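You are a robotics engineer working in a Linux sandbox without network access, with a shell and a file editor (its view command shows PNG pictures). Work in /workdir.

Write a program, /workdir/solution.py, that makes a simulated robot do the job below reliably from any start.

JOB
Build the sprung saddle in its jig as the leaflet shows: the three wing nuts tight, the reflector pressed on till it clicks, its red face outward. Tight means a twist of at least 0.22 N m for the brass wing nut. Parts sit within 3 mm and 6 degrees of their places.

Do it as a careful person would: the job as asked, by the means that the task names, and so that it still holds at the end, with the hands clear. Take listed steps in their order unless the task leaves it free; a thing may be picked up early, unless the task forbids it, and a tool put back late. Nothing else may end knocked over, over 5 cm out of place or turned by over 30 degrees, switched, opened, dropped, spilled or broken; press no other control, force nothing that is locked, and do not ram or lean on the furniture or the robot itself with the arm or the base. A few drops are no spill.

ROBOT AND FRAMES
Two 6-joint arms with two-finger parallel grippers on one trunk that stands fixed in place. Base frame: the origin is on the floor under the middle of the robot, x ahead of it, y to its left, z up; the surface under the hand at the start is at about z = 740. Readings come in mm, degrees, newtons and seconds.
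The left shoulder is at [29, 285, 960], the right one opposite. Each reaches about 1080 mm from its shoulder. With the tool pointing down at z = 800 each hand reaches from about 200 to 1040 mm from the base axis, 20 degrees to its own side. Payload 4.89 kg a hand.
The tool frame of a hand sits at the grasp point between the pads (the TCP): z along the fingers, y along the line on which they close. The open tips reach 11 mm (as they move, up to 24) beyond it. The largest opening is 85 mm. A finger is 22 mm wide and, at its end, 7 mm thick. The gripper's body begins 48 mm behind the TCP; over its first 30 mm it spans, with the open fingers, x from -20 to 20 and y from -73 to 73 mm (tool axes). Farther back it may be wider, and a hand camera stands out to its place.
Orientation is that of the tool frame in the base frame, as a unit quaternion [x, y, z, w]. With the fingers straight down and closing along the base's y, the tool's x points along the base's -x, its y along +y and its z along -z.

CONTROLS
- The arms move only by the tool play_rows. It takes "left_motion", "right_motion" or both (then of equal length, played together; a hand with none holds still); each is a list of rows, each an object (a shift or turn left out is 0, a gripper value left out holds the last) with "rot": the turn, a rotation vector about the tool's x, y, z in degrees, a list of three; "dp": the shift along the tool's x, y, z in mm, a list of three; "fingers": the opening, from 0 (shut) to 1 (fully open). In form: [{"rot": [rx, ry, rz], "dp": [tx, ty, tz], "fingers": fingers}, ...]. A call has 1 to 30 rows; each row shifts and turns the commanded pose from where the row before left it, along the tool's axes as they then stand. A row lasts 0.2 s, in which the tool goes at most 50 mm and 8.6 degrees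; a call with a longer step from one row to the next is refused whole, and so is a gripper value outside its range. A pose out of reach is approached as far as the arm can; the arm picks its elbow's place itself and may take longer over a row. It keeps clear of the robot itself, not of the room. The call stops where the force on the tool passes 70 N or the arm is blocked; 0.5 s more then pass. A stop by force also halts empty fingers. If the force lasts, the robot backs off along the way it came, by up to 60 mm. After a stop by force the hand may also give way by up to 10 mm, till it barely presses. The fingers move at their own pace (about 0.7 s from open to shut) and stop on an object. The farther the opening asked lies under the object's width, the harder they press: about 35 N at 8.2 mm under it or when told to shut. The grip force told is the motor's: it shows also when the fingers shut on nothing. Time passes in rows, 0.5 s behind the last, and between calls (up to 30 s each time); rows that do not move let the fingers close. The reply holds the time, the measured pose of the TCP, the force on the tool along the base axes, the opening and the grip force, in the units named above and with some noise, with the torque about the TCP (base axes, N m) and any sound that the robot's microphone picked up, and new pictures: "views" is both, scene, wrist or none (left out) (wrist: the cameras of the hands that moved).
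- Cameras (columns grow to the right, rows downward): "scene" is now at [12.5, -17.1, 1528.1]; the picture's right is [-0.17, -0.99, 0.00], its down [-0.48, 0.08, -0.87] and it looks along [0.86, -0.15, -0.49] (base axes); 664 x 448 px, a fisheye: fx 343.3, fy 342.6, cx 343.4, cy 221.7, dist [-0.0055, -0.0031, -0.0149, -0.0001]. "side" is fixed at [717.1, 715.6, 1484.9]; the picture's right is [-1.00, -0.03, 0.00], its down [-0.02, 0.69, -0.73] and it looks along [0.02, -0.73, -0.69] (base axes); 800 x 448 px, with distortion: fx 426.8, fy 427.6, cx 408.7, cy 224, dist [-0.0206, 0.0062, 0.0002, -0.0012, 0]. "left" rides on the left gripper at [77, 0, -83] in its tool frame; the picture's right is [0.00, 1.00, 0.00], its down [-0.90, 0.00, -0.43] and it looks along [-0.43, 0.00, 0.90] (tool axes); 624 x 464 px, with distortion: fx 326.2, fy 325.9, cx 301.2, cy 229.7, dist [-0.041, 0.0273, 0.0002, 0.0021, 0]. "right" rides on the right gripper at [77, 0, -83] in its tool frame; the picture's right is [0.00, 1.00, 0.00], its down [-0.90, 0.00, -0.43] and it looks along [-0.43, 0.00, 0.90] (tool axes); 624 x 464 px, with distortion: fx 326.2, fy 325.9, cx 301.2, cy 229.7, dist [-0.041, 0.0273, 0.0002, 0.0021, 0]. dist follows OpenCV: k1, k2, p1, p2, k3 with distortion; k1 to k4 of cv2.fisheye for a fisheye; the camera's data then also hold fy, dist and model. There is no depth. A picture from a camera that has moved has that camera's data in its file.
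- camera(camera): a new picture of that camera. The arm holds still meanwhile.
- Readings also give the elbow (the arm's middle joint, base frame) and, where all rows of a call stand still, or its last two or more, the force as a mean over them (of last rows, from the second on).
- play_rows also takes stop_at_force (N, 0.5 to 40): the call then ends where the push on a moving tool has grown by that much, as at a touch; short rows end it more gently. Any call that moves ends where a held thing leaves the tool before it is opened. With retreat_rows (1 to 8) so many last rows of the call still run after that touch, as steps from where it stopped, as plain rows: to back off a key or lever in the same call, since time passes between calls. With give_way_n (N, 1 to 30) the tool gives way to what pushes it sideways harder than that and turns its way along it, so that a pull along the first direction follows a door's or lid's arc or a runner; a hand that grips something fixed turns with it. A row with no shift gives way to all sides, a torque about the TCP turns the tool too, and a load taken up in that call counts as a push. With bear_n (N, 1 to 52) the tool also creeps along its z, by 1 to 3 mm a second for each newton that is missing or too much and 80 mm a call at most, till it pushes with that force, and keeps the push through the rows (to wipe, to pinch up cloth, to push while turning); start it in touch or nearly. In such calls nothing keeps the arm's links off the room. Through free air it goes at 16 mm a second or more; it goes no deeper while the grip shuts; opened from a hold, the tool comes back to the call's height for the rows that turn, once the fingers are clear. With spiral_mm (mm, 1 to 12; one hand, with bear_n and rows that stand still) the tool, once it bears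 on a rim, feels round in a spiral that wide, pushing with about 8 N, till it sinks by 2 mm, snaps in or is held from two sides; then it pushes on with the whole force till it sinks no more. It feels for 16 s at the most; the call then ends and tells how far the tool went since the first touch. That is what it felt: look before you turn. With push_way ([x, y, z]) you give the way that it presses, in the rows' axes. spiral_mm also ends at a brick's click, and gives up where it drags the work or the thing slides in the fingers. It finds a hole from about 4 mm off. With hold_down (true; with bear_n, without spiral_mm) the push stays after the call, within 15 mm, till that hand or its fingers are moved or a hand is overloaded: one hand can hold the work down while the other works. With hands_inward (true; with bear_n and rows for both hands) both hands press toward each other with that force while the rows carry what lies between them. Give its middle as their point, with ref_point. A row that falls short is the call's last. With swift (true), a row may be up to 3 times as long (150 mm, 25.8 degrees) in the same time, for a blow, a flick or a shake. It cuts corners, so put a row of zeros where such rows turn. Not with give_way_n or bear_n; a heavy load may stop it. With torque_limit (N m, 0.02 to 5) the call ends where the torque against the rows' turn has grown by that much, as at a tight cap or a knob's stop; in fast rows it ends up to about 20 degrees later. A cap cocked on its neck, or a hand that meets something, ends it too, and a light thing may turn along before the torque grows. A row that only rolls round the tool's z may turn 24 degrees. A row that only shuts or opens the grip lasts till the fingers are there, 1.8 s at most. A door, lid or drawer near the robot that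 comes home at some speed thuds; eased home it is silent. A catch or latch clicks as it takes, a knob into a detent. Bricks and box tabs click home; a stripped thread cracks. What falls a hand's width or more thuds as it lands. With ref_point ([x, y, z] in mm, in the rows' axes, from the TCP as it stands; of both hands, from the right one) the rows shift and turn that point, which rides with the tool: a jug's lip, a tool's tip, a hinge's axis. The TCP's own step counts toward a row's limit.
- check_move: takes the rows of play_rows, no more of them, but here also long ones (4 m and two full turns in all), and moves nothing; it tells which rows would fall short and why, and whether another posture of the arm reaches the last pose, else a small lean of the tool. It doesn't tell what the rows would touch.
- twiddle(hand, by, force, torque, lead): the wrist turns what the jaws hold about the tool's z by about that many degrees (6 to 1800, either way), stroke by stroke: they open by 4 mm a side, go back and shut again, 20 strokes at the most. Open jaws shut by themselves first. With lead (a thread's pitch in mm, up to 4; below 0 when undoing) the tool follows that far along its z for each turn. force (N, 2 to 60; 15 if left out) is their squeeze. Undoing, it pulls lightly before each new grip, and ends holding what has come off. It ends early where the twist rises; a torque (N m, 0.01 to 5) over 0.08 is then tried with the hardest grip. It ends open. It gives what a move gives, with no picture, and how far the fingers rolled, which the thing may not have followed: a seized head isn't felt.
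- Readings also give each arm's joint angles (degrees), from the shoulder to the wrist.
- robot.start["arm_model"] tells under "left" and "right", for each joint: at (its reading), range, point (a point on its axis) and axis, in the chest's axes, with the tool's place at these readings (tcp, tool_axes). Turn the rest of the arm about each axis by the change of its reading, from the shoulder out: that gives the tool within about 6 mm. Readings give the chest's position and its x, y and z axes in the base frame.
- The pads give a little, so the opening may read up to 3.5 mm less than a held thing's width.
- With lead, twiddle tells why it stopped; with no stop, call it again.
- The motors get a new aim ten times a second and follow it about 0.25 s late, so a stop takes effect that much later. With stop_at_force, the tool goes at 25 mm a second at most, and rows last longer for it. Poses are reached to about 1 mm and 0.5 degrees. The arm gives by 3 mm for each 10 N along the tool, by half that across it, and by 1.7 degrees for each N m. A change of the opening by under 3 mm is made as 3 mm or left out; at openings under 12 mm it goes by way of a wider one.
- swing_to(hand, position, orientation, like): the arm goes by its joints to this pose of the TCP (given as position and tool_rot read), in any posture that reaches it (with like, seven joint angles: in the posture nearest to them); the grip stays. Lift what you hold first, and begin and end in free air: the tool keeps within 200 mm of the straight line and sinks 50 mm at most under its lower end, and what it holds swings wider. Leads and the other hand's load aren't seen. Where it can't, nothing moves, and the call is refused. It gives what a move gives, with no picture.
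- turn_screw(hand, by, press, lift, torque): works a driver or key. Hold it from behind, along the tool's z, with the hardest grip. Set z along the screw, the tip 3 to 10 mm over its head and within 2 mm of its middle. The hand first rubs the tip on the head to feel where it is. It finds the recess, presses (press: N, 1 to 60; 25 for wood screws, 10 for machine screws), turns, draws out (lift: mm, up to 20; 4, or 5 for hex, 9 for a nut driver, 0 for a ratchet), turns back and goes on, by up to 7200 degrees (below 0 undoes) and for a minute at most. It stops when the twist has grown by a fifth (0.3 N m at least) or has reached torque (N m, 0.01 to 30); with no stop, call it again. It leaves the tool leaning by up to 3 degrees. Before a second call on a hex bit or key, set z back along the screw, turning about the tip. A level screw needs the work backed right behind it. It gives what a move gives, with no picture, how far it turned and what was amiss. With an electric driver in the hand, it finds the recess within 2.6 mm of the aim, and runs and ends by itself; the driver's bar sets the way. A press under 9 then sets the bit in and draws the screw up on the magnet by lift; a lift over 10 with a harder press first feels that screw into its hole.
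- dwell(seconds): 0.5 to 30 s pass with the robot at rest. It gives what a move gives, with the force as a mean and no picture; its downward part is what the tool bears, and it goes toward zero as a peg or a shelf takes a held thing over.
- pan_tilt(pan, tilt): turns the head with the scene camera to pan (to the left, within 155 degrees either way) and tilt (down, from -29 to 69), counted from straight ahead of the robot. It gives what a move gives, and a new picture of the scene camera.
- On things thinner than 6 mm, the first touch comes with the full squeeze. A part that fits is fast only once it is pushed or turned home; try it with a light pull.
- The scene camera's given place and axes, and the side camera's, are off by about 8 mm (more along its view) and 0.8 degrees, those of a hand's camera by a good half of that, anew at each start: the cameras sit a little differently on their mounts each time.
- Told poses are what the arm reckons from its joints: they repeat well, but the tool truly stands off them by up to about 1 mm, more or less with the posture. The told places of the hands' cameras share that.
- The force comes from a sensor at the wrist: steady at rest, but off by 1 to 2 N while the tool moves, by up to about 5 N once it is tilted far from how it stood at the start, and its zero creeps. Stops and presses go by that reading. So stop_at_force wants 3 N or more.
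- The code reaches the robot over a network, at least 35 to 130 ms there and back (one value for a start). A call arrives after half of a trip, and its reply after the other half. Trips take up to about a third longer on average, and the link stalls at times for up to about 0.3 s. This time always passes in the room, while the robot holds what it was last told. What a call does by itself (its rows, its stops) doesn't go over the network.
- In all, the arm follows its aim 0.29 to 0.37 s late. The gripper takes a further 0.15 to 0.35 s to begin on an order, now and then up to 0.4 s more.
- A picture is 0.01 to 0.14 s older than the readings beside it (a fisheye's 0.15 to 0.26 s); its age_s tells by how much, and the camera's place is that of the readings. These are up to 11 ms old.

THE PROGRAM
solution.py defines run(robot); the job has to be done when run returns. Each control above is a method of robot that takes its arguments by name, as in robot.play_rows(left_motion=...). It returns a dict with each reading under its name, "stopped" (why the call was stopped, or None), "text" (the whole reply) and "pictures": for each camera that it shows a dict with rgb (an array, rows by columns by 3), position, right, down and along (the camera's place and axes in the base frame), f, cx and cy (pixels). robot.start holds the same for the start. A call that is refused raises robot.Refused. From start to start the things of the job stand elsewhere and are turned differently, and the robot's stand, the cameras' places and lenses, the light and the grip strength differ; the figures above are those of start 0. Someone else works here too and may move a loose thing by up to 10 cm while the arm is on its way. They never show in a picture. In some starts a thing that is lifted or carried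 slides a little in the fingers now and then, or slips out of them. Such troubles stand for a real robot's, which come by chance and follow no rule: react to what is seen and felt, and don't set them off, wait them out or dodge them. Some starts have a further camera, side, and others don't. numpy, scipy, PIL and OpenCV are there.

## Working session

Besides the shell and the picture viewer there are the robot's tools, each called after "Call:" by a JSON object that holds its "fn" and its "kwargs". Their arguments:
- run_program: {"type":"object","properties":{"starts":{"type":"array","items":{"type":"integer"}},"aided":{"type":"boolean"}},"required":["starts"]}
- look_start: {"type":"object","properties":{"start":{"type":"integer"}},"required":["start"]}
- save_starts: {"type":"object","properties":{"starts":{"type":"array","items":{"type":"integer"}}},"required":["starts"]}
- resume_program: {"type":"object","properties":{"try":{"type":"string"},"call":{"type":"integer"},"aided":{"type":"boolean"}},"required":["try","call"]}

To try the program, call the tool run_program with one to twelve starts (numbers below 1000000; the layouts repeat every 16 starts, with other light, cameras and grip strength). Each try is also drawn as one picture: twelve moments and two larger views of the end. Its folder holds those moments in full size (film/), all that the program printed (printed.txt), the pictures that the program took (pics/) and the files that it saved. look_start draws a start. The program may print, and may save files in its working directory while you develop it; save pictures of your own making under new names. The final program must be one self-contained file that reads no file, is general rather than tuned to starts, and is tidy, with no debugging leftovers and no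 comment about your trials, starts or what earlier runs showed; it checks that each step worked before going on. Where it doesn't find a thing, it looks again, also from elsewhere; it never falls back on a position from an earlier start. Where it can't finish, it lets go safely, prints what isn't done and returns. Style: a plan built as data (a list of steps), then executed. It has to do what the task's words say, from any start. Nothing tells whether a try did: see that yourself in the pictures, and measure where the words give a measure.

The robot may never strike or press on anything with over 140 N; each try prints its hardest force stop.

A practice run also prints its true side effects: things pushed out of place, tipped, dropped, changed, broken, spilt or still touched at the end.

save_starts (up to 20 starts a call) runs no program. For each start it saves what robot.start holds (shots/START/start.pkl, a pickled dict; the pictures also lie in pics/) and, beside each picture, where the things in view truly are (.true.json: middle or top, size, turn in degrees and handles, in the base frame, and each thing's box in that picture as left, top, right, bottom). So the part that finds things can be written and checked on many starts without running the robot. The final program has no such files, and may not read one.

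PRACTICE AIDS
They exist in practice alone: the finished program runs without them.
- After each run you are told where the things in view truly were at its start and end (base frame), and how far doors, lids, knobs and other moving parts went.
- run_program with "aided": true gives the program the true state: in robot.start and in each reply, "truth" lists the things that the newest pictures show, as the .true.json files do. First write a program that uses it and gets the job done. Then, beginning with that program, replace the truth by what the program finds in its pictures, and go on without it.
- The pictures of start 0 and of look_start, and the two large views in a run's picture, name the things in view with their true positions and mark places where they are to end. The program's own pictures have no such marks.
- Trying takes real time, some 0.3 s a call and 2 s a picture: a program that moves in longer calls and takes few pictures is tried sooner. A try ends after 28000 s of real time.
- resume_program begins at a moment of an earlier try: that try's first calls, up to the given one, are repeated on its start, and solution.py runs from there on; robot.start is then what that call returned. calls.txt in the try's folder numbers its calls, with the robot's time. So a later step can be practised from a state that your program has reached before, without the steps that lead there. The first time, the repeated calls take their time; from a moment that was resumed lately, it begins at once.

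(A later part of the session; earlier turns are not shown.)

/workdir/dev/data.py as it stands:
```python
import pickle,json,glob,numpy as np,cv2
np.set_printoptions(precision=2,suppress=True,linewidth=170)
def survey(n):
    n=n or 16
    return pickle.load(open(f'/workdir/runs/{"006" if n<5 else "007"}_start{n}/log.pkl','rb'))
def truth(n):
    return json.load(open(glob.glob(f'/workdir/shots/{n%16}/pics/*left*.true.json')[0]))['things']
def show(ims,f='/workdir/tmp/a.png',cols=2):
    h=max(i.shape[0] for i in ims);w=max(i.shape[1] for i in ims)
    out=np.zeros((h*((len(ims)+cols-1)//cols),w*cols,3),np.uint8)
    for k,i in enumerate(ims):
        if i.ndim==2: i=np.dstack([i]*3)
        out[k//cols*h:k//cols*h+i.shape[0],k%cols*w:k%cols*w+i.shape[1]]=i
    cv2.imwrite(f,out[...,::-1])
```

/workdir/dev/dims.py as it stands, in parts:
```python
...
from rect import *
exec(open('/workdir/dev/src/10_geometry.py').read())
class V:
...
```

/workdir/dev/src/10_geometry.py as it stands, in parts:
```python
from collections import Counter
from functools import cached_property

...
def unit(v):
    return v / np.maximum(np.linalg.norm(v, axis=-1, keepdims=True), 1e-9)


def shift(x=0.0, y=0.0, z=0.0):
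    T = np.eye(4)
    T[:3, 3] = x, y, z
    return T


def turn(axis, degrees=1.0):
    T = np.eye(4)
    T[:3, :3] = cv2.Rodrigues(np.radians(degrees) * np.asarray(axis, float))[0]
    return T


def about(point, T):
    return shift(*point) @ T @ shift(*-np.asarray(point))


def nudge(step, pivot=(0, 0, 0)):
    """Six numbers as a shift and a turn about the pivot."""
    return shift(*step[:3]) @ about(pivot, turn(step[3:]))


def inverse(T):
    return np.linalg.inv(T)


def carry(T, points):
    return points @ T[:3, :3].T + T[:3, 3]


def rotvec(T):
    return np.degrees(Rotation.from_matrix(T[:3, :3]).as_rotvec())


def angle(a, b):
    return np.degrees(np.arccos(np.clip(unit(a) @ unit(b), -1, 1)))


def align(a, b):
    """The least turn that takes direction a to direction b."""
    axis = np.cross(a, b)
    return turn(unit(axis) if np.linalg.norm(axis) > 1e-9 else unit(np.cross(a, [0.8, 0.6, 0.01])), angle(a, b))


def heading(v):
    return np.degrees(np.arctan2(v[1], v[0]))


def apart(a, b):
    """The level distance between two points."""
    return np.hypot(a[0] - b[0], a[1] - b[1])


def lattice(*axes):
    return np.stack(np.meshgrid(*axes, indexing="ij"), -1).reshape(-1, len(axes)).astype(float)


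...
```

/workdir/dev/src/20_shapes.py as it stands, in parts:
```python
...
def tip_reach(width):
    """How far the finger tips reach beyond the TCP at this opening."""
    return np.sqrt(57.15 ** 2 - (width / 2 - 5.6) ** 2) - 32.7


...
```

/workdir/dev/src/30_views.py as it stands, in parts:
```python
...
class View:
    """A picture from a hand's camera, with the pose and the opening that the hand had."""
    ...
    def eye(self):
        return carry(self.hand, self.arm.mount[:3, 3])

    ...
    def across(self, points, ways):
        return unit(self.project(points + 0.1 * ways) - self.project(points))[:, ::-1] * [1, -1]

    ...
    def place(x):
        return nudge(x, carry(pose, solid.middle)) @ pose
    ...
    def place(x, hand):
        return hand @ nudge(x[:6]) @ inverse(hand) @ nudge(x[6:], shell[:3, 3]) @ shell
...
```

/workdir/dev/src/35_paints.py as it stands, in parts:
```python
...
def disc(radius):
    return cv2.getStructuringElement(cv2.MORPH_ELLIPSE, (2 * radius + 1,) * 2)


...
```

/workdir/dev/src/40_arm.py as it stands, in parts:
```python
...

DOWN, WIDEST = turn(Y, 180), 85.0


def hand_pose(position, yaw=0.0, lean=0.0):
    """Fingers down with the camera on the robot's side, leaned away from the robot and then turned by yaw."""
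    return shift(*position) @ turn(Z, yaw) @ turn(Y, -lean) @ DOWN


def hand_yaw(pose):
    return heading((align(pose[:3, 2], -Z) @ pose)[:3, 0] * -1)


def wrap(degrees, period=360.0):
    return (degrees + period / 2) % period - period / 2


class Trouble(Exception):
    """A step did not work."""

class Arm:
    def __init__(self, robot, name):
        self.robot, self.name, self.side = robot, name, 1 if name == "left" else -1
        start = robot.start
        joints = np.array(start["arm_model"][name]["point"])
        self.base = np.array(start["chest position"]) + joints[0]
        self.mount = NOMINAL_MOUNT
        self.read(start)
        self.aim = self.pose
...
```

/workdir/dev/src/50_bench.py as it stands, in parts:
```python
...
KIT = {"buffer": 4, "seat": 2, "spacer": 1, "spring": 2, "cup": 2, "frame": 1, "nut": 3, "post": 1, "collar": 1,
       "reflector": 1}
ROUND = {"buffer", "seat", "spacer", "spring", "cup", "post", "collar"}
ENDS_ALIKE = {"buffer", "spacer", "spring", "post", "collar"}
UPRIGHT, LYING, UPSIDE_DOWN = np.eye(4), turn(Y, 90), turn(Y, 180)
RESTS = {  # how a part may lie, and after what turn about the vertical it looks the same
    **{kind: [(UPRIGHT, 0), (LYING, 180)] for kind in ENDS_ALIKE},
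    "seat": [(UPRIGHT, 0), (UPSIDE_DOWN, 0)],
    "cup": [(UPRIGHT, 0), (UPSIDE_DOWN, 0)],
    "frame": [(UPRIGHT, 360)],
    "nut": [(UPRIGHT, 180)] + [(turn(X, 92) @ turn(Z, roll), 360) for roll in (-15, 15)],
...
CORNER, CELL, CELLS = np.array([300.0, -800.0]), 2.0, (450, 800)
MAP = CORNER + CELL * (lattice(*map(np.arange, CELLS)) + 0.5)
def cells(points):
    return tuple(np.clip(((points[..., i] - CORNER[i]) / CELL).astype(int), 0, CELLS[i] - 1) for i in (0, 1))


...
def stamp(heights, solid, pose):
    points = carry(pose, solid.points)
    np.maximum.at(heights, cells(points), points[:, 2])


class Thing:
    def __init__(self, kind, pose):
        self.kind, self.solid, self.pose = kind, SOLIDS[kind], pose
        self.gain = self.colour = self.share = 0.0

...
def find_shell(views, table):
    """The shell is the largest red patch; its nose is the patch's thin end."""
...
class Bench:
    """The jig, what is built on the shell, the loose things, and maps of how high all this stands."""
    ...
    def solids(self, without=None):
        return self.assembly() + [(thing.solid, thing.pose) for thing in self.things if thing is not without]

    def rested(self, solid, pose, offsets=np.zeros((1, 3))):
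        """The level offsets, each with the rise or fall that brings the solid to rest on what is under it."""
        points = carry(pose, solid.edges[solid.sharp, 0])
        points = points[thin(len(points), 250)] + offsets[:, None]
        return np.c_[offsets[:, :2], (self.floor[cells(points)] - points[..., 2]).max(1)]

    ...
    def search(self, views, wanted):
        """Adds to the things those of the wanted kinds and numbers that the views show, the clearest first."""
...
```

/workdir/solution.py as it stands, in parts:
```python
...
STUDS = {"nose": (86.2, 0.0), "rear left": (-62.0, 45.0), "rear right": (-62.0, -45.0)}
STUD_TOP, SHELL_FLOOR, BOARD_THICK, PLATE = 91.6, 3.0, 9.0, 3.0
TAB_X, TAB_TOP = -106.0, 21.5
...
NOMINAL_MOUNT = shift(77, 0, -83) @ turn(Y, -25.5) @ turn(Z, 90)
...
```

```bash
cd /workdir && python3 - <<'E'
p='/workdir/dev/src/40_arm.py';s=open(p).read()
a=s.index('class Arm:')
s=s[:a]+'''def raised(pose, by):
    return shift(z=by) @ pose


def lean_of(pose):
    return angle(pose[:3, 2], -Z)


class Arm:
    def __init__(self, robot, name):
        self.robot, self.name, self.side = robot, name, 1 if name == "left" else -1
        start = robot.start
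        self.base = np.array(start["chest position"]) + start["arm_model"][name]["point"][0]
        self.mount, self.offset, self.load = NOMINAL_MOUNT, np.zeros(3), None
        self.read(start)
        self.aim = self.pose

    def read(self, reply):
        self.reply = reply
        self.pose = shift(*self.offset + reply[self.name + "_position"])
        self.pose[:3, :3] = Rotation.from_quat(reply[self.name + "_tool_rot"]).as_matrix()
        if self.name in reply.get("pictures", {}):
            axes = np.transpose([reply["pictures"][self.name][key] for key in ("right", "down", "along")])
            self.pose[:3, :3] = Rotation.from_matrix(axes @ NOMINAL_MOUNT[:3, :3].T).as_matrix()
        self.width, self.squeeze = reply[self.name + "_width"], reply[self.name + "_grip_force"]
        self.force, self.torque = (np.array(reply[self.name + key]) for key in ("_wrist_force", "_ft_torque"))
        return reply

    def joints(self, pose):
        """For a tool pose: where the wrist's last joint, its middle one and the forearm's end are."""
        wrist = pose[:3, 3] - 242 * pose[:3, 2]
        bearing = np.arctan2(wrist[1] - self.base[1], wrist[0] - self.base[0])
        bearing += self.side * np.arcsin(133 / max(134, apart(wrist, self.base)))
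        across, (x, y, z) = np.array([-np.sin(bearing), np.cos(bearing), 0]), pose[:3, 2]
        middle = wrist - 100 * unit(np.array([-z * across[1], z * across[0], x * across[1] - y * across[0]]))
        return np.array([wrist, middle, middle + self.side * 133 * across])

    def posture(self, pose):
        """For a tool pose: how far the arm is stretched (817 mm at most), and the last joint's angle."""
        wrist, middle, forearm = self.joints(pose)
        return np.linalg.norm(forearm - self.base), heading([pose[:3, 0] @ (middle - wrist), pose[:3, 1] @ (wrist - middle)])

    def strain(self, pose):
        """What it costs to take this pose; infinite where the arm cannot."""
        stretch, roll = self.posture(pose)
        if not 350 < stretch < STRETCH or abs(roll) > ROLL:
            return np.inf
        return 0.2 * max(0, stretch - 785) + 0.02 * abs(roll)

    def drawn_in(self, pose):
        """The pose, or where it is too far, the like of it nearer to the shoulder."""
        while self.posture(pose)[0] > STRETCH + 2:
            pose = shift(*3 * unit(self.base - pose[:3, 3])[:2]) @ pose
        return pose

    def between(self, start, goal, shares):
        """Poses on the straight way from start to goal, rolling the way that the last joint can."""
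        tilt = rotvec(align(start[:3, 2], goal[:3, 2]))
        roll = rotvec(inverse(turn(tilt) @ start) @ goal)[2]
        roll += 360 * round((self.posture(goal)[1] - self.posture(start)[1] - roll) / 360)
        poses = [turn(tilt, s) @ start @ turn(Z, roll * s) for s in shares]
        for pose, s in zip(poses, shares):
            pose[:3, 3] = start[:3, 3] + s * (goal[:3, 3] - start[:3, 3])
        return poses

    def rows(self, goals, pace):
        """Rows through the poses, with a pause at each corner."""
        rows, at = [], self.aim
        for goal in goals:
            eighths = self.between(at, goal, np.linspace(0, 1, 9))
            swing = 8 * rotvec(inverse(eighths[0]) @ eighths[1])
            count = int(max(np.linalg.norm(goal[:3, 3] - at[:3, 3]) / pace, np.linalg.norm(swing) / 8.3)) + 1
            rows += [STILL] * bool(rows)
            for pose in self.between(at, goal, np.arange(1, count + 1) / count):
                rows.append(row(inverse(at) @ pose))
                at = pose
        return rows

    def play(self, rows, **options):
        """Plays rows and keeps track of the commanded pose, from which the next rows will count.
        Tells whether a touch or a twist that was asked for ended them."""
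        for first in range(0, len(rows), 30):
            chunk, last = rows[first:first + 30], first + 30 >= len(rows)
            asked = {key: value for key, value in options.items() if last or key != "views"}
            stopped = self.read(self.robot.play_rows(**{self.name + "_motion": chunk}, **asked))["stopped"]
            for step in chunk:
                self.aim = self.aim @ nudge([*step["dp"], *step["rot"]])
            if stopped or "views" in asked or "bear_n" in asked:
                self.aim = self.pose
            if self.load and not self.load.is_held(self):
                raise Trouble(f"the {self.load.thing.kind} left the {self.name} hand")
            if stopped and not {"stop_at_force", "torque_limit"} & set(options):
                raise Trouble(f"the {self.name} hand was stopped: {stopped}")
            if stopped:
                return True
        return False

    def go(self, *goals, opening=None, look=False):
        """Moves through the poses; with look, comes to rest and returns the camera's view."""
        rows = self.rows(goals, 48) + [STILL] * (2 if look else 0)
        if opening is not None:
            rows[0] = {**rows[0], **fingers(opening)}
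        self.play(rows, **({"views": "wrist"} if look else {}))
        if goals and np.linalg.norm((self.pose - goals[-1])[:3, 3]) > 8:
            raise Trouble(f"the {self.name} hand did not get where it was sent")
        return View(self, self.reply["pictures"][self.name]) if look else None

    def feel(self, goal, force=4.0, pace=4.0):
        """Moves slowly toward the pose and stops at a touch; returns how far short of it the hand ends."""
        touched = self.play(self.rows([goal], pace), stop_at_force=force)
        return np.linalg.norm((self.pose - goal)[:3, 3]) if touched else 0.0

    def set_fingers(self, opening):
        self.play([{**STILL, **fingers(opening)}])
'''
s=s.replace('''DOWN, WIDEST = turn(Y, 180), 85.0
''','''DOWN, WIDEST, STRETCH, ROLL = turn(Y, 180), 85.0, 810.0, 166.0


def row(step):
    return {"dp": step[:3, 3].tolist(), "rot": rotvec(step).tolist()}


def fingers(opening):
    return {"fingers": float(min(1.0, opening / WIDEST))}


STILL = row(np.eye(4))
''')
open(p,'w').write(s)
p='/workdir/dev/src/10_geometry.py';s=open(p).read()
s=s.replace("from collections import Counter\nfrom functools import cached_property","from collections import Counter, namedtuple\nfrom functools import cached_property, lru_cache\nfrom itertools import product")
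s=s.replace('''def inverse(T):
    return np.linalg.inv(T)''','''def inverse(T):
    return np.linalg.inv(T)''')
open(p,'w').write(s)
E
cat > dev/src/55_plans.py <<'E'


# ---------------------------------------------------------------- room for the hand

def box_points(xs, ys, zs, spacing):
    points = lattice(*(np.linspace(a, b, int(np.ceil((b - a) / spacing)) + 1) for a, b in (xs, ys, zs)))
    return points[np.any((points == points.min(0)) | (points == points.max(0)), 1)]


@lru_cache(None)
def hand_points(opening):
    """Points on the fingers, and on the rest of the hand."""
    tip, y = tip_reach(opening), opening / 2
    finger = np.r_[box_points((-11, 11), (y, y + 7), (tip - 38, tip), 3.8),
                   box_points((-7.5, 7.5), (y + 7, y + 13), (tip - 42, tip - 7), 5)]
    half = np.r_[box_points((-14, 14), (y, y + 30), (-55, tip - 43), 10), box_points((-20, 20), (0, 73), (-80, -48), 10),
                 box_points((-14, 14), (y + 30, y + 31 + (42.5 - y) / 2), (-55, tip - 58), 10)]
    back = np.r_[box_points((36, 95), (-22, 22), (-125, -80), 10), box_points((-57, -42), (-16, 16), (-120, -82), 11),
                 box_points((-38, 38), (-38, 38), (-190, -82), 13)]
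    return np.r_[finger, finger * [1, -1, 1]], np.r_[half, half * [1, -1, 1], back]


class Relief:
    """How high all things stand, widened by several margins."""

    def __init__(self, bench, without=None):
        heights = bench.fixtures.copy()
        for solid, pose in bench.solids(without):
            stamp(heights, solid, pose)
        self.tight, self.loose, self.roomy = (cv2.dilate(heights, disc(radius)) for radius in (1, 3, 7))
        self.wide = cv2.dilate(heights, np.ones((55, 55)))

    @staticmethod
    def sunk(heights, pose, points):
        points = carry(pose, points)
        return (heights[cells(points)] - points[:, 2]).max()

    def rise(self, arm, pose, opening):
        """How far the hand has to be raised from this pose to touch nothing."""
        tips, body = hand_points(round(opening))
        return max(self.sunk(self.tight, pose, tips) + 1.5, self.sunk(self.loose, pose, body) + 4,
                   self.sunk(self.wide, UPRIGHT, arm.joints(pose)) + 62)

    def crowding(self, pose, opening):
        """What it costs that the hand comes near to things."""
        tips, body = hand_points(round(opening))
        return sum(np.clip(self.sunk(heights, pose, points) + gap, 0, 6)
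                   for heights, points, gap in ((self.loose, tips, 0), (self.roomy, body, 10)))

    def route(self, arm, goal, opening):
        """Poses that lead up, across just over all that stands in the way, and down to the goal."""
        points = np.concatenate([p for width in (arm.width, opening) for p in hand_points(round(width))])
        if arm.load:
            points = np.r_[points, carry(arm.load.held, arm.load.thing.solid.points)]
        way = arm.between(arm.aim, goal, np.linspace(0, 1, 12 + int(apart(arm.aim[:3, 3], goal[:3, 3]) / 15)))
        rises = [max(self.sunk(self.roomy, pose, points) + 14, self.sunk(self.wide, UPRIGHT, arm.joints(pose)) + 75)
                 for pose in way]
        if max(rises) <= 0:
            return [goal]
        top, legs = max(pose[2, 3] + rise for pose, rise in zip(way, rises)), []
        for end in (arm.aim, goal):
            high = raised(end, max(0, top - end[2, 3]))
            near = arm.drawn_in(high)
            legs.append([] if top <= end[2, 3] else [high] if near is high else [raised(end, min(50, top - end[2, 3])), near])
        return legs[0] + legs[1][::-1] + [goal]


# ---------------------------------------------------------------- grips, and where they lead

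# How a part can be gripped: the turns of the closing line about the part's z, the width there, the heights and
# half the breadth of what the pads can bear on, the heights to aim at, the opening to ask for, and up to what
# lean of the hand the part can be fitted from this grip.
Grip = namedtuple("Grip", "spins width band breadth anchors squeeze most_lean")
ALL_ROUND = range(0, 360, 15)
GRIPS = {
    "buffer": [Grip(ALL_ROUND, 23.9, (1, 9), 0, (5,), 21.3, 42)],
    "seat": [Grip(ALL_ROUND, 40.0, (1, 8), 0, (4.5,), 36.5, 42)],
    "spacer": [Grip(ALL_ROUND, 17.8, (0, 54), 0, (42, 27), 0, 42)],
    "spring": [Grip(ALL_ROUND, 33.4, (0, 47), 0, (33, 24), 0, 37)],
    "cup": [Grip(ALL_ROUND, 37.9, (4.4, 11.2), 0, (8,), 0, 42)],
    "frame": [Grip(ALL_ROUND, 29.0, (4, 34), 0, (20,), 0, 42)],
    "nut": [Grip((0, 180), 18.8, (1, 12), 0, (10,), 0, 22), Grip((90, 270), 38.0, (12, 21), 0, (18,), 0, -1)],
    "post": [Grip(ALL_ROUND, 21.9, (0, 104), 0, (88, 52), 0, 42)],
    "collar": [Grip(ALL_ROUND, 33.9, (1, 13), 0, (7,), 0, 42)],
    "reflector": [Grip((90, 270), 16.0, (3, 28), 15, (20, 15), 0, 32), Grip((0, 180), 43.0, (1, 29), 5, (15,), 0, -1)],
}
TOPPLES = {"seat": 78, "cup": 68, "buffer": 50, "collar": 50, "nut": 25, "spring": 12}  # lands upright from this tilt
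HOVER = 55.0

Pick = namedtuple("Pick", "cost arm grip hand opening")
Put = namedtuple("Put", "cost hand spare")


class Load:
    """A thing in a hand; held is its pose in the tool frame."""

    def __init__(self, thing, grip, held):
        self.thing, self.grip, self.held = thing, grip, held

    def is_held(self, arm):
        return abs(arm.width - self.grip.width) < 5 and arm.squeeze > 1


def plain_pose(thing):
    """Of the poses in which the thing looks the same, the most upright; a round one gets a level y axis."""
    pose = thing.pose
    if thing.kind in ENDS_ALIKE and pose[2, 2] < 0:
        pose = pose @ about(thing.solid.middle, UPSIDE_DOWN)
    if thing.kind in ROUND:
        pose = pose @ turn(Z, heading(pose[2, :2]) if abs(pose[2, 2]) < 0.997 else -heading(pose[:3, 0]))
    return pose


def bearing_length(grip, place):
    """How much of what the pads can bear on they cover, in mm; place is the grip's frame in the tool frame."""
    contacts = carry(place, lattice(np.linspace(-grip.breadth, grip.breadth, 3), [0], np.arange(*grip.band) + 0.5))
    depth = tip_reach(grip.width) - contacts[:, 2]
    return np.clip(np.min([11.5 - np.abs(contacts[:, 0]), depth + 0.5, 37 - depth], 0) / 3, 0, 1).sum() / 3


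def picks(arms, thing, around, beside):
    """Yields ways to grip the thing, each after the least that it and all later ones can cost."""
    options = []
    poses = [thing.pose] + [thing.pose @ about(thing.solid.middle, UPSIDE_DOWN)] * (thing.kind in ENDS_ALIKE and thing.pose[2, 2] < 0.5)
    leans = [*range(-180, 180, 10), *(-25, -15, -5, 5, 15, 25) * (thing.kind == "nut")]
    for pose, grip in product(poses, GRIPS[thing.kind]):
        for spin, lean in product(grip.spins, leans):
            frame = pose @ turn(Z, spin)
            hand = frame @ shift(z=grip.anchors[0]) @ turn(Y, -lean) @ DOWN @ shift(z=8 - tip_reach(grip.width))
            if hand[2, 2] < -0.5 and abs(hand[2, 1]) < 0.45:
                tilt = 0.3 * lean_of(hand) + 30 * abs(hand[2, 1])
                options += [(tilt + arm.strain(hand) + arm.strain(raised(hand, HOVER)) + 0.01 * angle(hand[:3, 0], arm.aim[:3, 0]),
                             arm, grip, pose, frame, hand) for arm in arms]
    for least, arm, grip, pose, frame, plain in sorted(options, key=lambda option: option[0]):
        if least == np.inf:
            return
        up, best = unit(Z - plain[2, 1] * plain[:3, 1]), None
        for anchor, side, gap in product(grip.anchors, (0, 4, -4, 8, -8), (18, 10)):
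            cost = least + 0.4 * abs(side) + 0.5 * (18 - gap) + 3 * (anchor != grip.anchors[0])
            hand = shift(*frame[:3, 2] * (anchor - grip.anchors[0])) @ plain @ shift(x=side)
            if best and cost >= best.cost or thing.kind == "nut" and grip.most_lean > 0 and abs(side) > 4:
                continue
            rise = max(0, around.rise(arm, hand, grip.width + gap), beside.rise(arm, hand, grip.width))
            hand = shift(*up * rise / up[2]) @ hand
            bearing = bearing_length(grip, inverse(hand) @ frame)
            if bearing > 2.5 and beside.rise(arm, hand, grip.width + gap) < 0.5:
                cost += 60 / min(bearing, 12) - 5 + beside.crowding(hand, grip.width + gap)
                cost += 0.2 * apart(carry(hand, tip_reach(grip.width) * Z - 8 * Z), thing.middle) * (thing.kind != "frame")
                if not best or cost < best.cost:
                    best = Pick(cost, arm, grip, hand, grip.width + gap)
        if best:
            yield least, best, Load(thing, grip, inverse(best.hand) @ pose)


def viewing_pose(hand):
    """From a pose over the stud, one from which the camera sees the stud past the part."""
    back = np.clip(25 + np.degrees(np.arcsin(hand[2, 0])), 0, 40)
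    return shift(*-back * unit(hand[:2, 0]), 25) @ hand


def fitting(arm, load, step, shell, relief):
    """The best way for this hand to bring its load to the step's place, if there is one."""
    goal, back, best = shell @ step.place, inverse(load.held), None
    lean = lean_of(goal @ back)
    if lean > load.grip.most_lean:
        return None
    depth = step.entry - step.place[2, 3]
    for spin in ALL_ROUND if step.kind in ROUND or step.kind == "nut" else [0]:
        hand = goal @ turn(Z, spin) @ back
        poses = [hand, raised(hand, depth + 4), viewing_pose(raised(hand, max(depth, STUD_TOP - step.place[2, 3])))]
        if step.kind == "nut":
            poses = poses[1:] + [raised(goal @ turn(Z, spin - share * FIRST_TWIST) @ back, depth) for share in (0.5, 1)]
            if arm.posture(poses[-1])[1] < arm.posture(hand)[1]:
                continue
        cost = 0.3 * lean + sum(map(arm.strain, poses))
        if cost < (best.cost if best else np.inf):
            spare = max(0, *(relief.rise(arm, hand, load.grip.width + gap) for gap in (0, 10)))
            cost += 0.1 * spare + relief.crowding(raised(hand, spare), load.grip.width + 10)
            if spare <= step.fall and (not best or cost < best.cost):
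                best = Put(cost, hand, spare)
    return best


def free_spots(bench, relief, solid):
    """Bare places on the table that both hands reach well."""
    room = cv2.distanceTransform(np.uint8((relief.tight < bench.table + 3) & bench.zone), cv2.DIST_L2, 5).ravel() * CELL
    worth = np.minimum(room, solid.radius + 70) - 0.15 * np.linalg.norm(MAP - (620, bench.shell[1, 3] / 2), axis=1)
    return np.r_[MAP[worth.argmax()], bench.table]


def setting(arm, load, bench, relief, spot):
    """The best way for this hand to set its load down on the spot, upright if it can."""
    thing, back, best = load.thing, inverse(load.held), None
    attitudes = [(0.3 * abs(tilt), turn(load.held[1, :3], tilt)) for tilt in np.linspace(-1, 1, 5) * TOPPLES.get(thing.kind, 0)]
    if thing.kind not in ENDS_ALIKE or thing.pose[2, 2] < 0.5:
        attitudes += [(90, rest) for rest, _ in RESTS[thing.kind][1:]]
    attitudes += [(150, align(thing.pose[2, :3], Z))] * (thing.pose[2, 2] < 0.5)
    for (penalty, attitude), yaw in product(attitudes, ALL_ROUND):
        pose = shift(*spot) @ turn(Z, yaw) @ attitude @ shift(*-thing.solid.middle)
        if (pose @ back)[2, 2] < -0.45:
            hand = shift(*bench.rested(thing.solid, pose)[0]) @ pose @ back
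            cost = penalty + 0.3 * lean_of(hand) + arm.strain(hand) + arm.strain(raised(hand, HOVER))
            if cost < (best.cost if best else np.inf):
                spare = max(0, *(relief.rise(arm, hand, load.grip.width + gap) - 1 for gap in (0, 14)))
                cost += 3 * spare + relief.crowding(raised(hand, spare), load.grip.width + 14)
                if spare < 4 and (not best or cost < best.cost):
                    best = Put(cost, hand, spare)
    return best


def plan_move(arms, bench, thing, step):
    """How to grip the thing, and whether that grip leads to the step's place or first to a free spot."""
    thing.pose = plain_pose(thing)
    around, beside = Relief(bench), Relief(bench, thing)
    spot, best, least_cost = free_spots(bench, beside, thing.solid), None, np.inf
    for least, pick, load in picks(arms, thing, around, beside):
        if least >= least_cost:
            break
        if pick.cost < least_cost:
            put = fitting(pick.arm, load, step, bench.shell, beside)
            if put and pick.cost + put.cost < least_cost:
                best, least_cost = (pick, load, True), pick.cost + put.cost
        detour = DETOUR * (1 + thing.moves)
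        if pick.cost + detour < least_cost:
            put = setting(pick.arm, load, bench, beside, spot)
            if put and pick.cost + put.cost + detour < least_cost:
                best, least_cost = (pick, load, False), pick.cost + put.cost + detour
    plan_move.cost = least_cost
    return best


DETOUR, FIRST_TWIST = 40.0, 110.0
E
cat > dev/src/58_steps.py <<'E'


# ---------------------------------------------------------------- the plan

# place: where the part ends, in the shell's frame; entry: the height at which its foot meets what guides it;
# fall: how far it may slide down by itself; host: what it has to be lined up with; finish: how it is made fast.
Step = namedtuple("Step", "name kind place entry fall host finish")


def on_stud(kind, stud, height, entry=STUD_TOP, fall=35, finish="release"):
    return Step(f"{kind} on the {stud} stud", kind, shift(*STUDS[stud], height), entry, fall, "shell", finish)


REAR = ("rear right", "rear left")
PLAN = [
    on_stud("buffer", "nose", SHELL_FLOOR),
    *[on_stud("seat", stud, SHELL_FLOOR) for stud in REAR],
    on_stud("spacer", "nose", 13.0),
    *[on_stud("spring", stud, 11.6, entry=16.2, fall=0) for stud in REAR],
    *[on_stud("cup", stud, 54.7, fall=15) for stud in REAR],
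    Step("frame on the studs", "frame", shift(z=67.0), STUD_TOP, 5, "shell", "release"),
    *[on_stud("buffer", stud, 70.0, fall=10) for stud in STUDS],
    *[on_stud("nut", stud, 80.0, fall=8, finish="screw") for stud in STUDS],
    Step("post in the socket", "post", shift(z=70.0), 101.0, 10, "frame", "release"),
    Step("collar on the socket", "collar", shift(z=101.0), 174.8, 35, "post", "release"),
    Step("reflector on the tab", "reflector", shift(TAB_X, 0, 70.4), 67.0 + TAB_TOP, 0, "frame", "click"),
]
E
sed -i 's/self.gain = self.colour = self.share = 0.0/self.gain = self.colour = self.share = self.moves = 0/' dev/src/50_bench.py
cat > /tmp/t.py <<'E'
exec(open('/workdir/dev/lib.py').read())
out={}
for n in range(16):
    V,A=load(n);sh=find_shell(V,740.);B=Bench(sh,V);B.search(V,KIT)
    out[n]=(B,[(t.kind,t.pose) for t in B.things]);B.things=[];B.found=[]
pickle.dump(out,open('dev/benches.pkl','wb'))
E
python3 /tmp/t.py
cat > dev/dry.py <<'E'
import os;os.environ['OPENBLAS_NUM_THREADS']='1'
exec(open('/workdir/dev/lib.py').read());cv2.setNumThreads(1)
BS=pickle.load(open('/workdir/dev/benches.pkl','rb'))
class R: pass
def dry(n,B,arms,verbose):
    print('==',n);t0=time.time();moves=0
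    for step in PLAN:
        t=min((t for t in B.things if t.kind==step.kind),key=lambda t:apart(t.middle,(B.shell@step.place)[:3,3]))
        for k in range(4):
            t1=time.time();p=plan_move(arms,B,t,step)
            if p is None: print('  NO PLAN',step.name,t.middle.round(),'tilt',round(angle(t.pose[:3,2],Z)),t.pose[:3,0]);break
            pick,ld,direct=p;rel=Relief(B,t);moves+=1
            put=fitting(pick.arm,ld,step,B.shell,rel) if direct else setting(pick.arm,ld,B,rel,free_spots(B,rel,t.solid))
            if verbose or plan_move.cost>(40 if direct else 75): print(f"  {step.name:30s} {t.middle.round()} tilt {angle(t.pose[:3,2],Z):3.0f} {pick.arm.name:5s} pick {pick.cost:3.0f} lean {lean_of(pick.hand):2.0f} yaw {hand_yaw(pick.hand):4.0f} gap {pick.opening-pick.grip.width:.0f} | {'put' if direct else 'SET'} {put.cost:3.0f} lean {lean_of(put.hand):2.0f} yaw {hand_yaw(put.hand):4.0f} spare {put.spare:.0f} tilt {angle((put.hand@ld.held)[:3,2],Z):.0f} {time.time()-t1:.1f}s")
            if direct: break
            t.pose=put.hand@ld.held;t.moves+=1
            if angle(t.pose[:3,2],Z)<80:
                t.pose=about(t.middle,align(t.pose[:3,2],Z))@t.pose;t.pose=shift(*B.rested(t.solid,t.pose)[0])@t.pose
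        B.things.remove(t);B.built.append((step.kind,step.place))
    print('  moves',moves,'time %.0f'%(time.time()-t0),flush=True)
if __name__=='__main__':
  for n in map(int,sys.argv[1:]):
    r=R();r.start=pickle.load(open(f'/workdir/shots/{n}/start.pkl','rb'));arms=[Arm(r,k) for k in('left','right')]
    B,T=BS[n];B.things=[Thing(*t) for t in T];dry(n,B,arms,len(sys.argv)==2)
E
python3 dev/dry.py 0
```

```text
== 0Traceback (most recent call last):
  File "/workdir/dev/dry.py", line 24, in <module>
    B,T=BS[n];B.things=[Thing(*t) for t in T];dry(n,B,arms,len(sys.argv)==2)
                                              ~~~^^^^^^^^^^^^^^^^^^^^^^^^^^^
  File "/workdir/dev/dry.py", line 10, in dry
    t1=time.time();p=plan_move(arms,B,t,step)
                     ~~~~~~~~~^^^^^^^^^^^^^^^
  File "/workdir/dev/src/55_plans.py", line 216, in plan_move
    for least, pick, load in picks(arms, thing, around, beside):
                             ~~~~~^^^^^^^^^^^^^^^^^^^^^^^^^^^^^
  File "/workdir/dev/src/55_plans.py", line 124, in picks
    poses = [thing.pose] + [thing.pose @ about(thing.solid.middle, UPSIDE_DOWN)] * (thing.kind in ENDS_ALIKE and thing.pose[2, 2] < 0.5)
                           ~~~~~~~~~~~~~~~~~~~~~~~~~~~~~~~~~~~~~~~~~~~~~~~~~~~~~~^~~~~~~~~~~~~~~~~~~~~~~~~~~~~~~~~~~~~~~~~~~~~~~~~~~~~~~
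TypeError: can't multiply sequence by non-int of type 'numpy.bool'
```

```bash
cd /workdir && python3 - <<'E'
p='/workdir/dev/src/55_plans.py';s=open(p).read()
s=s.replace('''    poses = [thing.pose] + [thing.pose @ about(thing.solid.middle, UPSIDE_DOWN)] * (thing.kind in ENDS_ALIKE and thing.pose[2, 2] < 0.5)
''','''    poses, upright = [thing.pose], thing.pose[2, 2] > 0.5
    if thing.kind in ENDS_ALIKE and not upright:
        poses.append(thing.pose @ about(thing.solid.middle, UPSIDE_DOWN))
''')
s=s.replace('''    if thing.kind not in ENDS_ALIKE or thing.pose[2, 2] < 0.5:
        attitudes += [(90, rest) for rest, _ in RESTS[thing.kind][1:]]
    attitudes += [(150, align(thing.pose[2, :3], Z))] * (thing.pose[2, 2] < 0.5)
''','''    if thing.pose[2, 2] < 0.5:
        attitudes += [(90, rest) for rest, _ in RESTS[thing.kind][1:]] + [(150, align(thing.pose[2, :3], Z))]
''')
open(p,'w').write(s)
E
python3 dev/dry.py 0
```

```text
== 0
  buffer on the nose stud        [766. 205. 754.] tilt   3 left  pick   8 lean  3 yaw  -15 gap 18 | put   8 lean  0 yaw  -15 spare 18 tilt 0 0.9s
  seat on the rear right stud    [ 715. -268.  755.] tilt   2 right pick  13 lean  8 yaw   -0 gap 18 | put  11 lean 10 yaw   15 spare 18 tilt 0 1.4s
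  seat on the rear left stud     [ 684. -394.  755.] tilt   1 right pick   8 lean  1 yaw    0 gap 18 | put   8 lean  0 yaw   15 spare 20 tilt 0 0.9s
  spacer on the nose stud        [791. 399. 776.] tilt   0 left  pick   1 lean  0 yaw   15 gap 18 | put   6 lean  0 yaw  -15 spare 6 tilt 0 0.3s
  spring on the rear right stud  [962.  40. 772.] tilt   1 left  pick  12 lean 19 yaw  -15 gap 18 | put   6 lean 20 yaw  -15 spare 0 tilt 0 0.3s
  spring on the rear left stud   [ 905. -450.  756.] tilt  86 right pick  14 lean 26 yaw  -96 gap 18 | SET  18 lean 54 yaw   30 spare 0 tilt 6 1.1s
  spring on the rear left stud   [575.   3. 764.] tilt   0 right pick   0 lean  0 yaw   30 gap 18 | put   0 lean  0 yaw   15 spare 0 tilt 0 0.1s
  cup on the rear right stud     [ 900. -180.  755.] tilt   1 right pick   8 lean 10 yaw   15 gap 18 | put   3 lean 10 yaw   15 spare 2 tilt 0 0.4s
  cup on the rear left stud      [ 884. -330.  755.] tilt   1 right pick   4 lean  1 yaw    0 gap 18 | put   1 lean  0 yaw   15 spare 4 tilt 0 0.1s
  frame on the studs             [977. 299. 766.] tilt   0 left  pick   5 lean 10 yaw  -29 gap 18 | put   8 lean 10 yaw   60 spare 0 tilt 0 0.1s
  buffer on the nose stud        [713. 184. 753.] tilt   2 left  pick   8 lean  2 yaw  -15 gap 18 | put   0 lean  0 yaw  -15 spare 0 tilt 0 0.3s
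  buffer on the rear left stud   [779. 264. 753.] tilt   1 left  pick   6 lean  1 yaw    0 gap 18 | put   4 lean  0 yaw  -30 spare 0 tilt 0 0.4s
  buffer on the rear right stud  [588. 200. 744.] tilt   2 right pick  15 lean  8 yaw  -30 gap 18 | put   3 lean 10 yaw   15 spare 0 tilt 0 1.4s
  nut on the nose stud           [ 681. -209.  760.] tilt   3 left  pick   4 lean  3 yaw  -22 gap 18 | put   3 lean  0 yaw   30 spare 0 tilt 0 0.1s
  nut on the rear left stud      [ 795. -278.  760.] tilt   0 right pick   5 lean  0 yaw   54 gap 18 | put   3 lean  0 yaw   60 spare 0 tilt 0 0.1s
  nut on the rear right stud     [ 971. -302.  760.] tilt   1 right pick   8 lean 10 yaw  -34 gap 18 | put   6 lean 10 yaw   60 spare 0 tilt 0 0.1s
  post in the socket             [735. 355. 802.] tilt   1 left  pick   4 lean 10 yaw    0 gap 18 | put   3 lean 10 yaw  -15 spare 0 tilt 0 0.2s
  collar on the socket           [601. 277. 746.] tilt   1 left  pick   6 lean 11 yaw   -0 gap 18 | put  12 lean 10 yaw  -15 spare 31 tilt 0 1.6s
  reflector on the tab           [835. 229. 757.] tilt  87 left  pick   2 lean  3 yaw  -18 gap 18 | SET  90 lean  0 yaw  -30 spare 0 tilt 90 0.2s
  reflector on the tab           [581.   3. 748.] tilt  90 right pick  19 lean 50 yaw  -30 gap 18 | SET  12 lean 40 yaw   30 spare 0 tilt 0 0.6s
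  reflector on the tab           [581.   3. 755.] tilt   0 right pick  10 lean  0 yaw  -60 gap 18 | put   1 lean  0 yaw    0 spare 0 tilt 0 0.1s
  moves 21 time 11
```

```bash
cd /workdir && (python3 dev/dry.py 0 1 2 3 4 5 6 7 > tmp/d1.txt &  python3 dev/dry.py 8 9 10 11 12 13 14 15 > tmp/d2.txt; wait); cat tmp/d1.txt tmp/d2.txt
```

```text
== 0
  reflector on the tab           [835. 229. 757.] tilt  87 left  pick   2 lean  3 yaw  -18 gap 18 | SET  90 lean  0 yaw  -30 spare 0 tilt 90 0.2s
  reflector on the tab           [581.   3. 748.] tilt  90 right pick  19 lean 50 yaw  -30 gap 18 | SET  12 lean 40 yaw   30 spare 0 tilt 0 0.6s
  moves 21 time 11
== 1
  moves 19 time 8
== 2
  moves 18 time 9
== 3
  moves 20 time 8
== 4
  reflector on the tab           [814. 398. 757.] tilt  90 left  pick  17 lean 30 yaw  -56 gap 18 | SET  19 lean 60 yaw  -90 spare 0 tilt 0 0.4s
  moves 19 time 9
== 5
  NO PLAN nut on the rear right stud [ 778. -421.  749.] tilt 89 [ 0.92 -0.23  0.32]
  moves 18 time 10
== 6
  nut on the rear right stud     [1002. -332.  749.] tilt 128 right pick  13 lean 12 yaw   -4 gap 18 | SET 154 lean 12 yaw   28 spare 0 tilt 128 0.1s
  nut on the rear right stud     [585.   1. 749.] tilt 128 right pick  22 lean 38 yaw   28 gap 18 | SET  95 lean 15 yaw   30 spare 0 tilt 92 0.6s
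  nut on the rear right stud     [585.   1. 749.] tilt  92 right pick  27 lean 15 yaw   30 gap 18 | SET  95 lean 15 yaw   30 spare 0 tilt 92 0.2s
  nut on the rear right stud     [585.   1. 749.] tilt  92 right pick  27 lean 15 yaw   30 gap 18 | SET  95 lean 15 yaw   30 spare 0 tilt 92 0.2s
  moves 21 time 9
== 7
  reflector on the tab           [797. 247. 757.] tilt  89 left  pick  18 lean 29 yaw -163 gap 18 | SET  19 lean 60 yaw  -90 spare 0 tilt 0 0.4s
  moves 19 time 10
== 8
  reflector on the tab           [807. 413. 753.] tilt 108 left  pick  10 lean 18 yaw   91 gap 18 | SET  90 lean  0 yaw  -30 spare 0 tilt 90 0.3s
  reflector on the tab           [581.   1. 748.] tilt  90 right pick  19 lean 50 yaw  -30 gap 18 | SET  12 lean 40 yaw   30 spare 0 tilt 0 0.6s
  moves 20 time 10
== 9
  nut on the rear right stud     [ 970. -412.  753.] tilt  33 right pick  40 lean 42 yaw -114 gap 18 | SET   3 lean 10 yaw   30 spare 0 tilt 0 0.2s
  moves 20 time 11
== 10
  moves 21 time 9
== 11
  moves 19 time 11
== 12
  moves 19 time 8
== 13
  moves 19 time 9
== 14
  NO PLAN nut on the nose stud [ 664. -138.  749.] tilt 92 [-0.07 -0.94 -0.33]
  NO PLAN nut on the rear left stud [ 998. -214.  748.] tilt 92 [-0.14  0.93 -0.35]
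  moves 16 time 7
== 15
  moves 20 time 9
```

```bash
cd /workdir && python3 - <<'E'
p='/workdir/dev/src/55_plans.py';s=open(p).read()
a=s.index('# How a part can be gripped');b=s.index('Pick = namedtuple')
s=s[:a]+'''# How a part can be gripped: the turns of the closing line about the part's z; the width there; the heights of what
# the pads bear on; the heights to aim at; up to what lean of the hand the part can be fitted from this grip; the
# opening to ask for (rubber is only pinched); and how far sideways the pads' contacts lie and spread.
Grip = namedtuple("Grip", "spins width band anchors most_lean asked skew breadth", defaults=(42, 0, 0, 0))
ALL_ROUND = range(0, 360, 15)
GRIPS = {
    "buffer": [Grip(ALL_ROUND, 23.9, (1, 9), (5,), asked=21.3)],
    "seat": [Grip(ALL_ROUND, 40.0, (1, 8), (4.5,), asked=36.5)],
    "spacer": [Grip(ALL_ROUND, 17.8, (0, 54), (42, 27))],
    "spring": [Grip(ALL_ROUND, 33.4, (0, 47), (33, 24), 37)],
    "cup": [Grip(ALL_ROUND, 37.9, (4.4, 11.2), (8,))],
    "frame": [Grip(ALL_ROUND, 29.0, (4, 34), (20,))],
    "nut": [Grip((0, 180), 18.8, (1, 12), (10,), 22), Grip((90, 270), 38.0, (11, 21), (16,), -1, breadth=1.5),
            Grip((70, 110, 250, 290), 37.0, (11, 21), (16,), -1, skew=6.3, breadth=1.5)],
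    "post": [Grip(ALL_ROUND, 21.9, (0, 104), (88, 52))],
    "collar": [Grip(ALL_ROUND, 33.9, (1, 13), (7,))],
    "reflector": [Grip((90, 270), 16.0, (3, 28), (20, 15), 32, breadth=8), Grip((0, 180), 43.0, (1, 29), (15,), -1, breadth=5)],
}
TOPPLES = {"seat": 75, "cup": 60, "buffer": 45, "collar": 45, "nut": 35, "spring": 10}  # lands upright from this tilt
HOVER, DETOUR, FIRST_TWIST = 55.0, 40.0, 110.0

'''+s[b:]
s=s.replace("\n\nDETOUR, FIRST_TWIST = 40.0, 110.0\n","")
a=s.index('def bearing_length');b=s.index('def picks(')
s=s[:a]+'''def bearing_length(grip, place):
    """How much of what the pads can bear on they cover, in mm; place is the grip's frame in the tool frame."""
    contacts = lattice((-grip.skew, grip.skew), (-grip.breadth, 0, grip.breadth), np.arange(*grip.band) + 0.5)
    contacts = carry(place, np.c_[contacts[:, 0] + contacts[:, 1], 0 * contacts[:, 0], contacts[:, 2]])
    depth = tip_reach(grip.width) - contacts[:, 2]
    covered = np.clip(np.min([11.5 - np.abs(contacts[:, 0]), depth + 0.5, 37 - depth], 0) / 3, 0, 1)
    return covered.reshape(2, -1).sum(1).min() / 3


'''+s[b:]
a=s.index('def setting(');b=s.index('def plan_move(')
s=s[:a]+'''def setting(arm, load, bench, relief, spot):
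    """The best way for this hand to set its load down on the spot, upright if it can."""
    thing, best = load.thing, None
    for lean in sorted(range(-60, 61, 5), key=abs):
        attitude = hand_pose((0, 0, 0), 0, lean)
        tilt = angle((attitude @ load.held)[:3, 2], Z)
        least = 0.3 * (abs(lean) + tilt) + (tilt > TOPPLES.get(thing.kind, 0) + 3) * (60 + 2 * abs(wrap(tilt, 90)))
        if best and least >= best.cost:
            continue
        attitude = shift(*spot - carry(attitude @ load.held, thing.solid.middle)) @ attitude
        attitude = shift(*bench.rested(thing.solid, attitude @ load.held)[0]) @ attitude
        for yaw in ALL_ROUND:
            hand = about(spot, turn(Z, yaw)) @ attitude
            cost = least + arm.strain(hand) + arm.strain(raised(hand, HOVER))
            if cost < (best.cost if best else np.inf):
                spare = max(0, *(relief.rise(arm, hand, load.grip.width + gap) - 1 for gap in (0, 14)))
                cost += 3 * spare + relief.crowding(raised(hand, spare), load.grip.width + 14)
                if spare < 4 and (not best or cost < best.cost):
                    best = Put(cost, hand, spare)
    return best


'''+s[b:]
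open(p,'w').write(s)
p='/workdir/dev/dry.py';s=open(p).read()
s=s.replace("<80:","<TOPPLES.get(t.kind,0)+4:")
open(p,'w').write(s)
E
(python3 dev/dry.py 0 1 2 3 4 5 6 7 > tmp/d1.txt &  python3 dev/dry.py 8 9 10 11 12 13 14 15 > tmp/d2.txt; wait); cat tmp/d1.txt tmp/d2.txt; python3 dev/dry.py 5
```

```text
== 0
  reflector on the tab           [835. 229. 757.] tilt  87 left  pick   2 lean  3 yaw  -18 gap 18 | SET  87 lean  0 yaw  -30 spare 0 tilt 90 0.2s
  reflector on the tab           [581.   3. 748.] tilt  90 right pick  19 lean 50 yaw  -30 gap 18 | SET  12 lean 40 yaw   30 spare 0 tilt 0 0.6s
  moves 21 time 12
== 1
  moves 19 time 8
== 2
  moves 18 time 10
== 3
  moves 20 time 9
== 4
  reflector on the tab           [814. 398. 757.] tilt  90 left  pick  17 lean 30 yaw  -56 gap 18 | SET  19 lean 60 yaw  -90 spare 0 tilt 0 0.4s
  moves 19 time 9
== 5
  nut on the rear right stud     [ 778. -421.  749.] tilt  89 right pick  12 lean  2 yaw   76 gap 18 | SET  28 lean 60 yaw   90 spare 0 tilt 30 0.3s
  moves 20 time 11
== 6
  nut on the rear right stud     [1002. -332.  749.] tilt 128 right pick  11 lean 12 yaw   -4 gap 18 | SET 109 lean 50 yaw   30 spare 0 tilt 90 0.3s
  nut on the rear right stud     [585.   1. 750.] tilt  90 right pick   5 lean 10 yaw   30 gap 18 | SET  24 lean 45 yaw   30 spare 0 tilt 35 1.1s
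  moves 20 time 10
== 7
  reflector on the tab           [797. 247. 757.] tilt  89 left  pick  18 lean 29 yaw -163 gap 18 | SET  19 lean 60 yaw  -90 spare 0 tilt 0 0.5s
  moves 19 time 11
== 8
  reflector on the tab           [807. 413. 753.] tilt 108 left  pick  10 lean 18 yaw   91 gap 18 | SET  87 lean  0 yaw  -30 spare 0 tilt 90 0.5s
  reflector on the tab           [581.   1. 748.] tilt  90 right pick  19 lean 50 yaw  -30 gap 18 | SET  12 lean 40 yaw   30 spare 0 tilt 0 0.6s
  moves 20 time 10
== 9
  moves 20 time 12
== 10
  moves 21 time 10
== 11
  moves 19 time 12
== 12
  moves 19 time 8
== 13
  moves 19 time 9
== 14
  nut on the nose stud           [ 664. -138.  749.] tilt  92 left  pick  14 lean  2 yaw   -5 gap 18 | SET  27 lean 55 yaw  -30 spare 0 tilt 35 0.3s
  NO PLAN nut on the rear left stud [ 998. -214.  748.] tilt 92 [-0.14  0.93 -0.35]
  moves 18 time 8
== 15
  moves 20 time 9
== 5
  buffer on the nose stud        [852. 197. 753.] tilt   1 left  pick   7 lean  1 yaw  -30 gap 18 | put  15 lean  0 yaw   90 spare 19 tilt 0 1.3s
  seat on the rear right stud    [ 801. -312.  755.] tilt   1 right pick  20 lean 19 yaw  -15 gap 18 | put  14 lean 20 yaw   15 spare 17 tilt 0 1.5s
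  seat on the rear left stud     [ 714. -348.  751.] tilt  16 right pick   9 lean 16 yaw    2 gap 18 | put   9 lean  0 yaw   15 spare 23 tilt 0 0.5s
  spacer on the nose stud        [837. 334. 776.] tilt   1 left  pick   1 lean  1 yaw    0 gap 18 | put  15 lean  0 yaw  105 spare 6 tilt 0 1.0s
  spring on the rear right stud  [ 955. -190.  772.] tilt   1 right pick   7 lean 19 yaw   15 gap 18 | put   6 lean 20 yaw   15 spare 0 tilt 0 0.2s
  spring on the rear left stud   [ 922. -263.  771.] tilt   1 right pick   1 lean  1 yaw   -0 gap 18 | put   2 lean  0 yaw   15 spare 0 tilt 0 0.1s
  cup on the rear right stud     [1003. -120.  755.] tilt   0 right pick  18 lean 20 yaw    0 gap 18 | put   6 lean 20 yaw   15 spare 3 tilt 0 0.2s
  cup on the rear left stud      [ 870. -265.  755.] tilt   3 right pick   6 lean  3 yaw    0 gap 18 | put   1 lean  0 yaw   15 spare 2 tilt 0 0.2s
  frame on the studs             [952. 279. 766.] tilt   0 left  pick   4 lean 10 yaw  -15 gap 18 | put   6 lean 10 yaw  -15 spare 0 tilt 0 0.1s
  buffer on the nose stud        [780. 185. 753.] tilt   0 left  pick   5 lean  0 yaw   -0 gap 18 | put   7 lean  0 yaw   90 spare 0 tilt 0 0.6s
  buffer on the rear left stud   [838. 242. 753.] tilt   1 left  pick  11 lean  9 yaw    0 gap 18 | put   4 lean 10 yaw  -30 spare 0 tilt 0 0.6s
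  buffer on the rear right stud  [759. 238. 753.] tilt   1 right pick  17 lean 20 yaw   30 gap 18 | put   6 lean 20 yaw   15 spare 0 tilt 0 1.4s
  nut on the nose stud           [ 968. -339.  760.] tilt   1 right pick   3 lean  6 yaw    6 gap 18 | SET   2 lean  0 yaw   30 spare 0 tilt 5 0.2s
  nut on the nose stud           [619.   1. 750.] tilt   0 left  pick   5 lean  0 yaw  -80 gap 18 | put   7 lean  0 yaw   90 spare 0 tilt 0 0.2s
  nut on the rear left stud      [ 877. -396.  760.] tilt   1 right pick   4 lean  1 yaw   36 gap 18 | put   3 lean  0 yaw   60 spare 0 tilt 0 0.1s
  nut on the rear right stud     [ 778. -421.  749.] tilt  89 right pick  12 lean  2 yaw   76 gap 18 | SET  28 lean 60 yaw   90 spare 0 tilt 30 0.3s
  nut on the rear right stud     [619.   1. 750.] tilt   0 right pick  11 lean 20 yaw   20 gap 18 | put  14 lean 20 yaw   75 spare 0 tilt 0 0.4s
  post in the socket             [785. 354. 801.] tilt   1 left  pick   7 lean 20 yaw    0 gap 18 | put   6 lean 20 yaw  -15 spare 0 tilt 0 0.5s
  collar on the socket           [581. 257. 747.] tilt   0 left  pick   9 lean 20 yaw   -0 gap 18 | put  15 lean 20 yaw  -15 spare 27 tilt 0 1.6s
  reflector on the tab           [845. 299. 764.] tilt   1 left  pick  10 lean 31 yaw   -0 gap 18 | put  11 lean 30 yaw    0 spare 0 tilt 0 0.1s
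  moves 20 time 11
```

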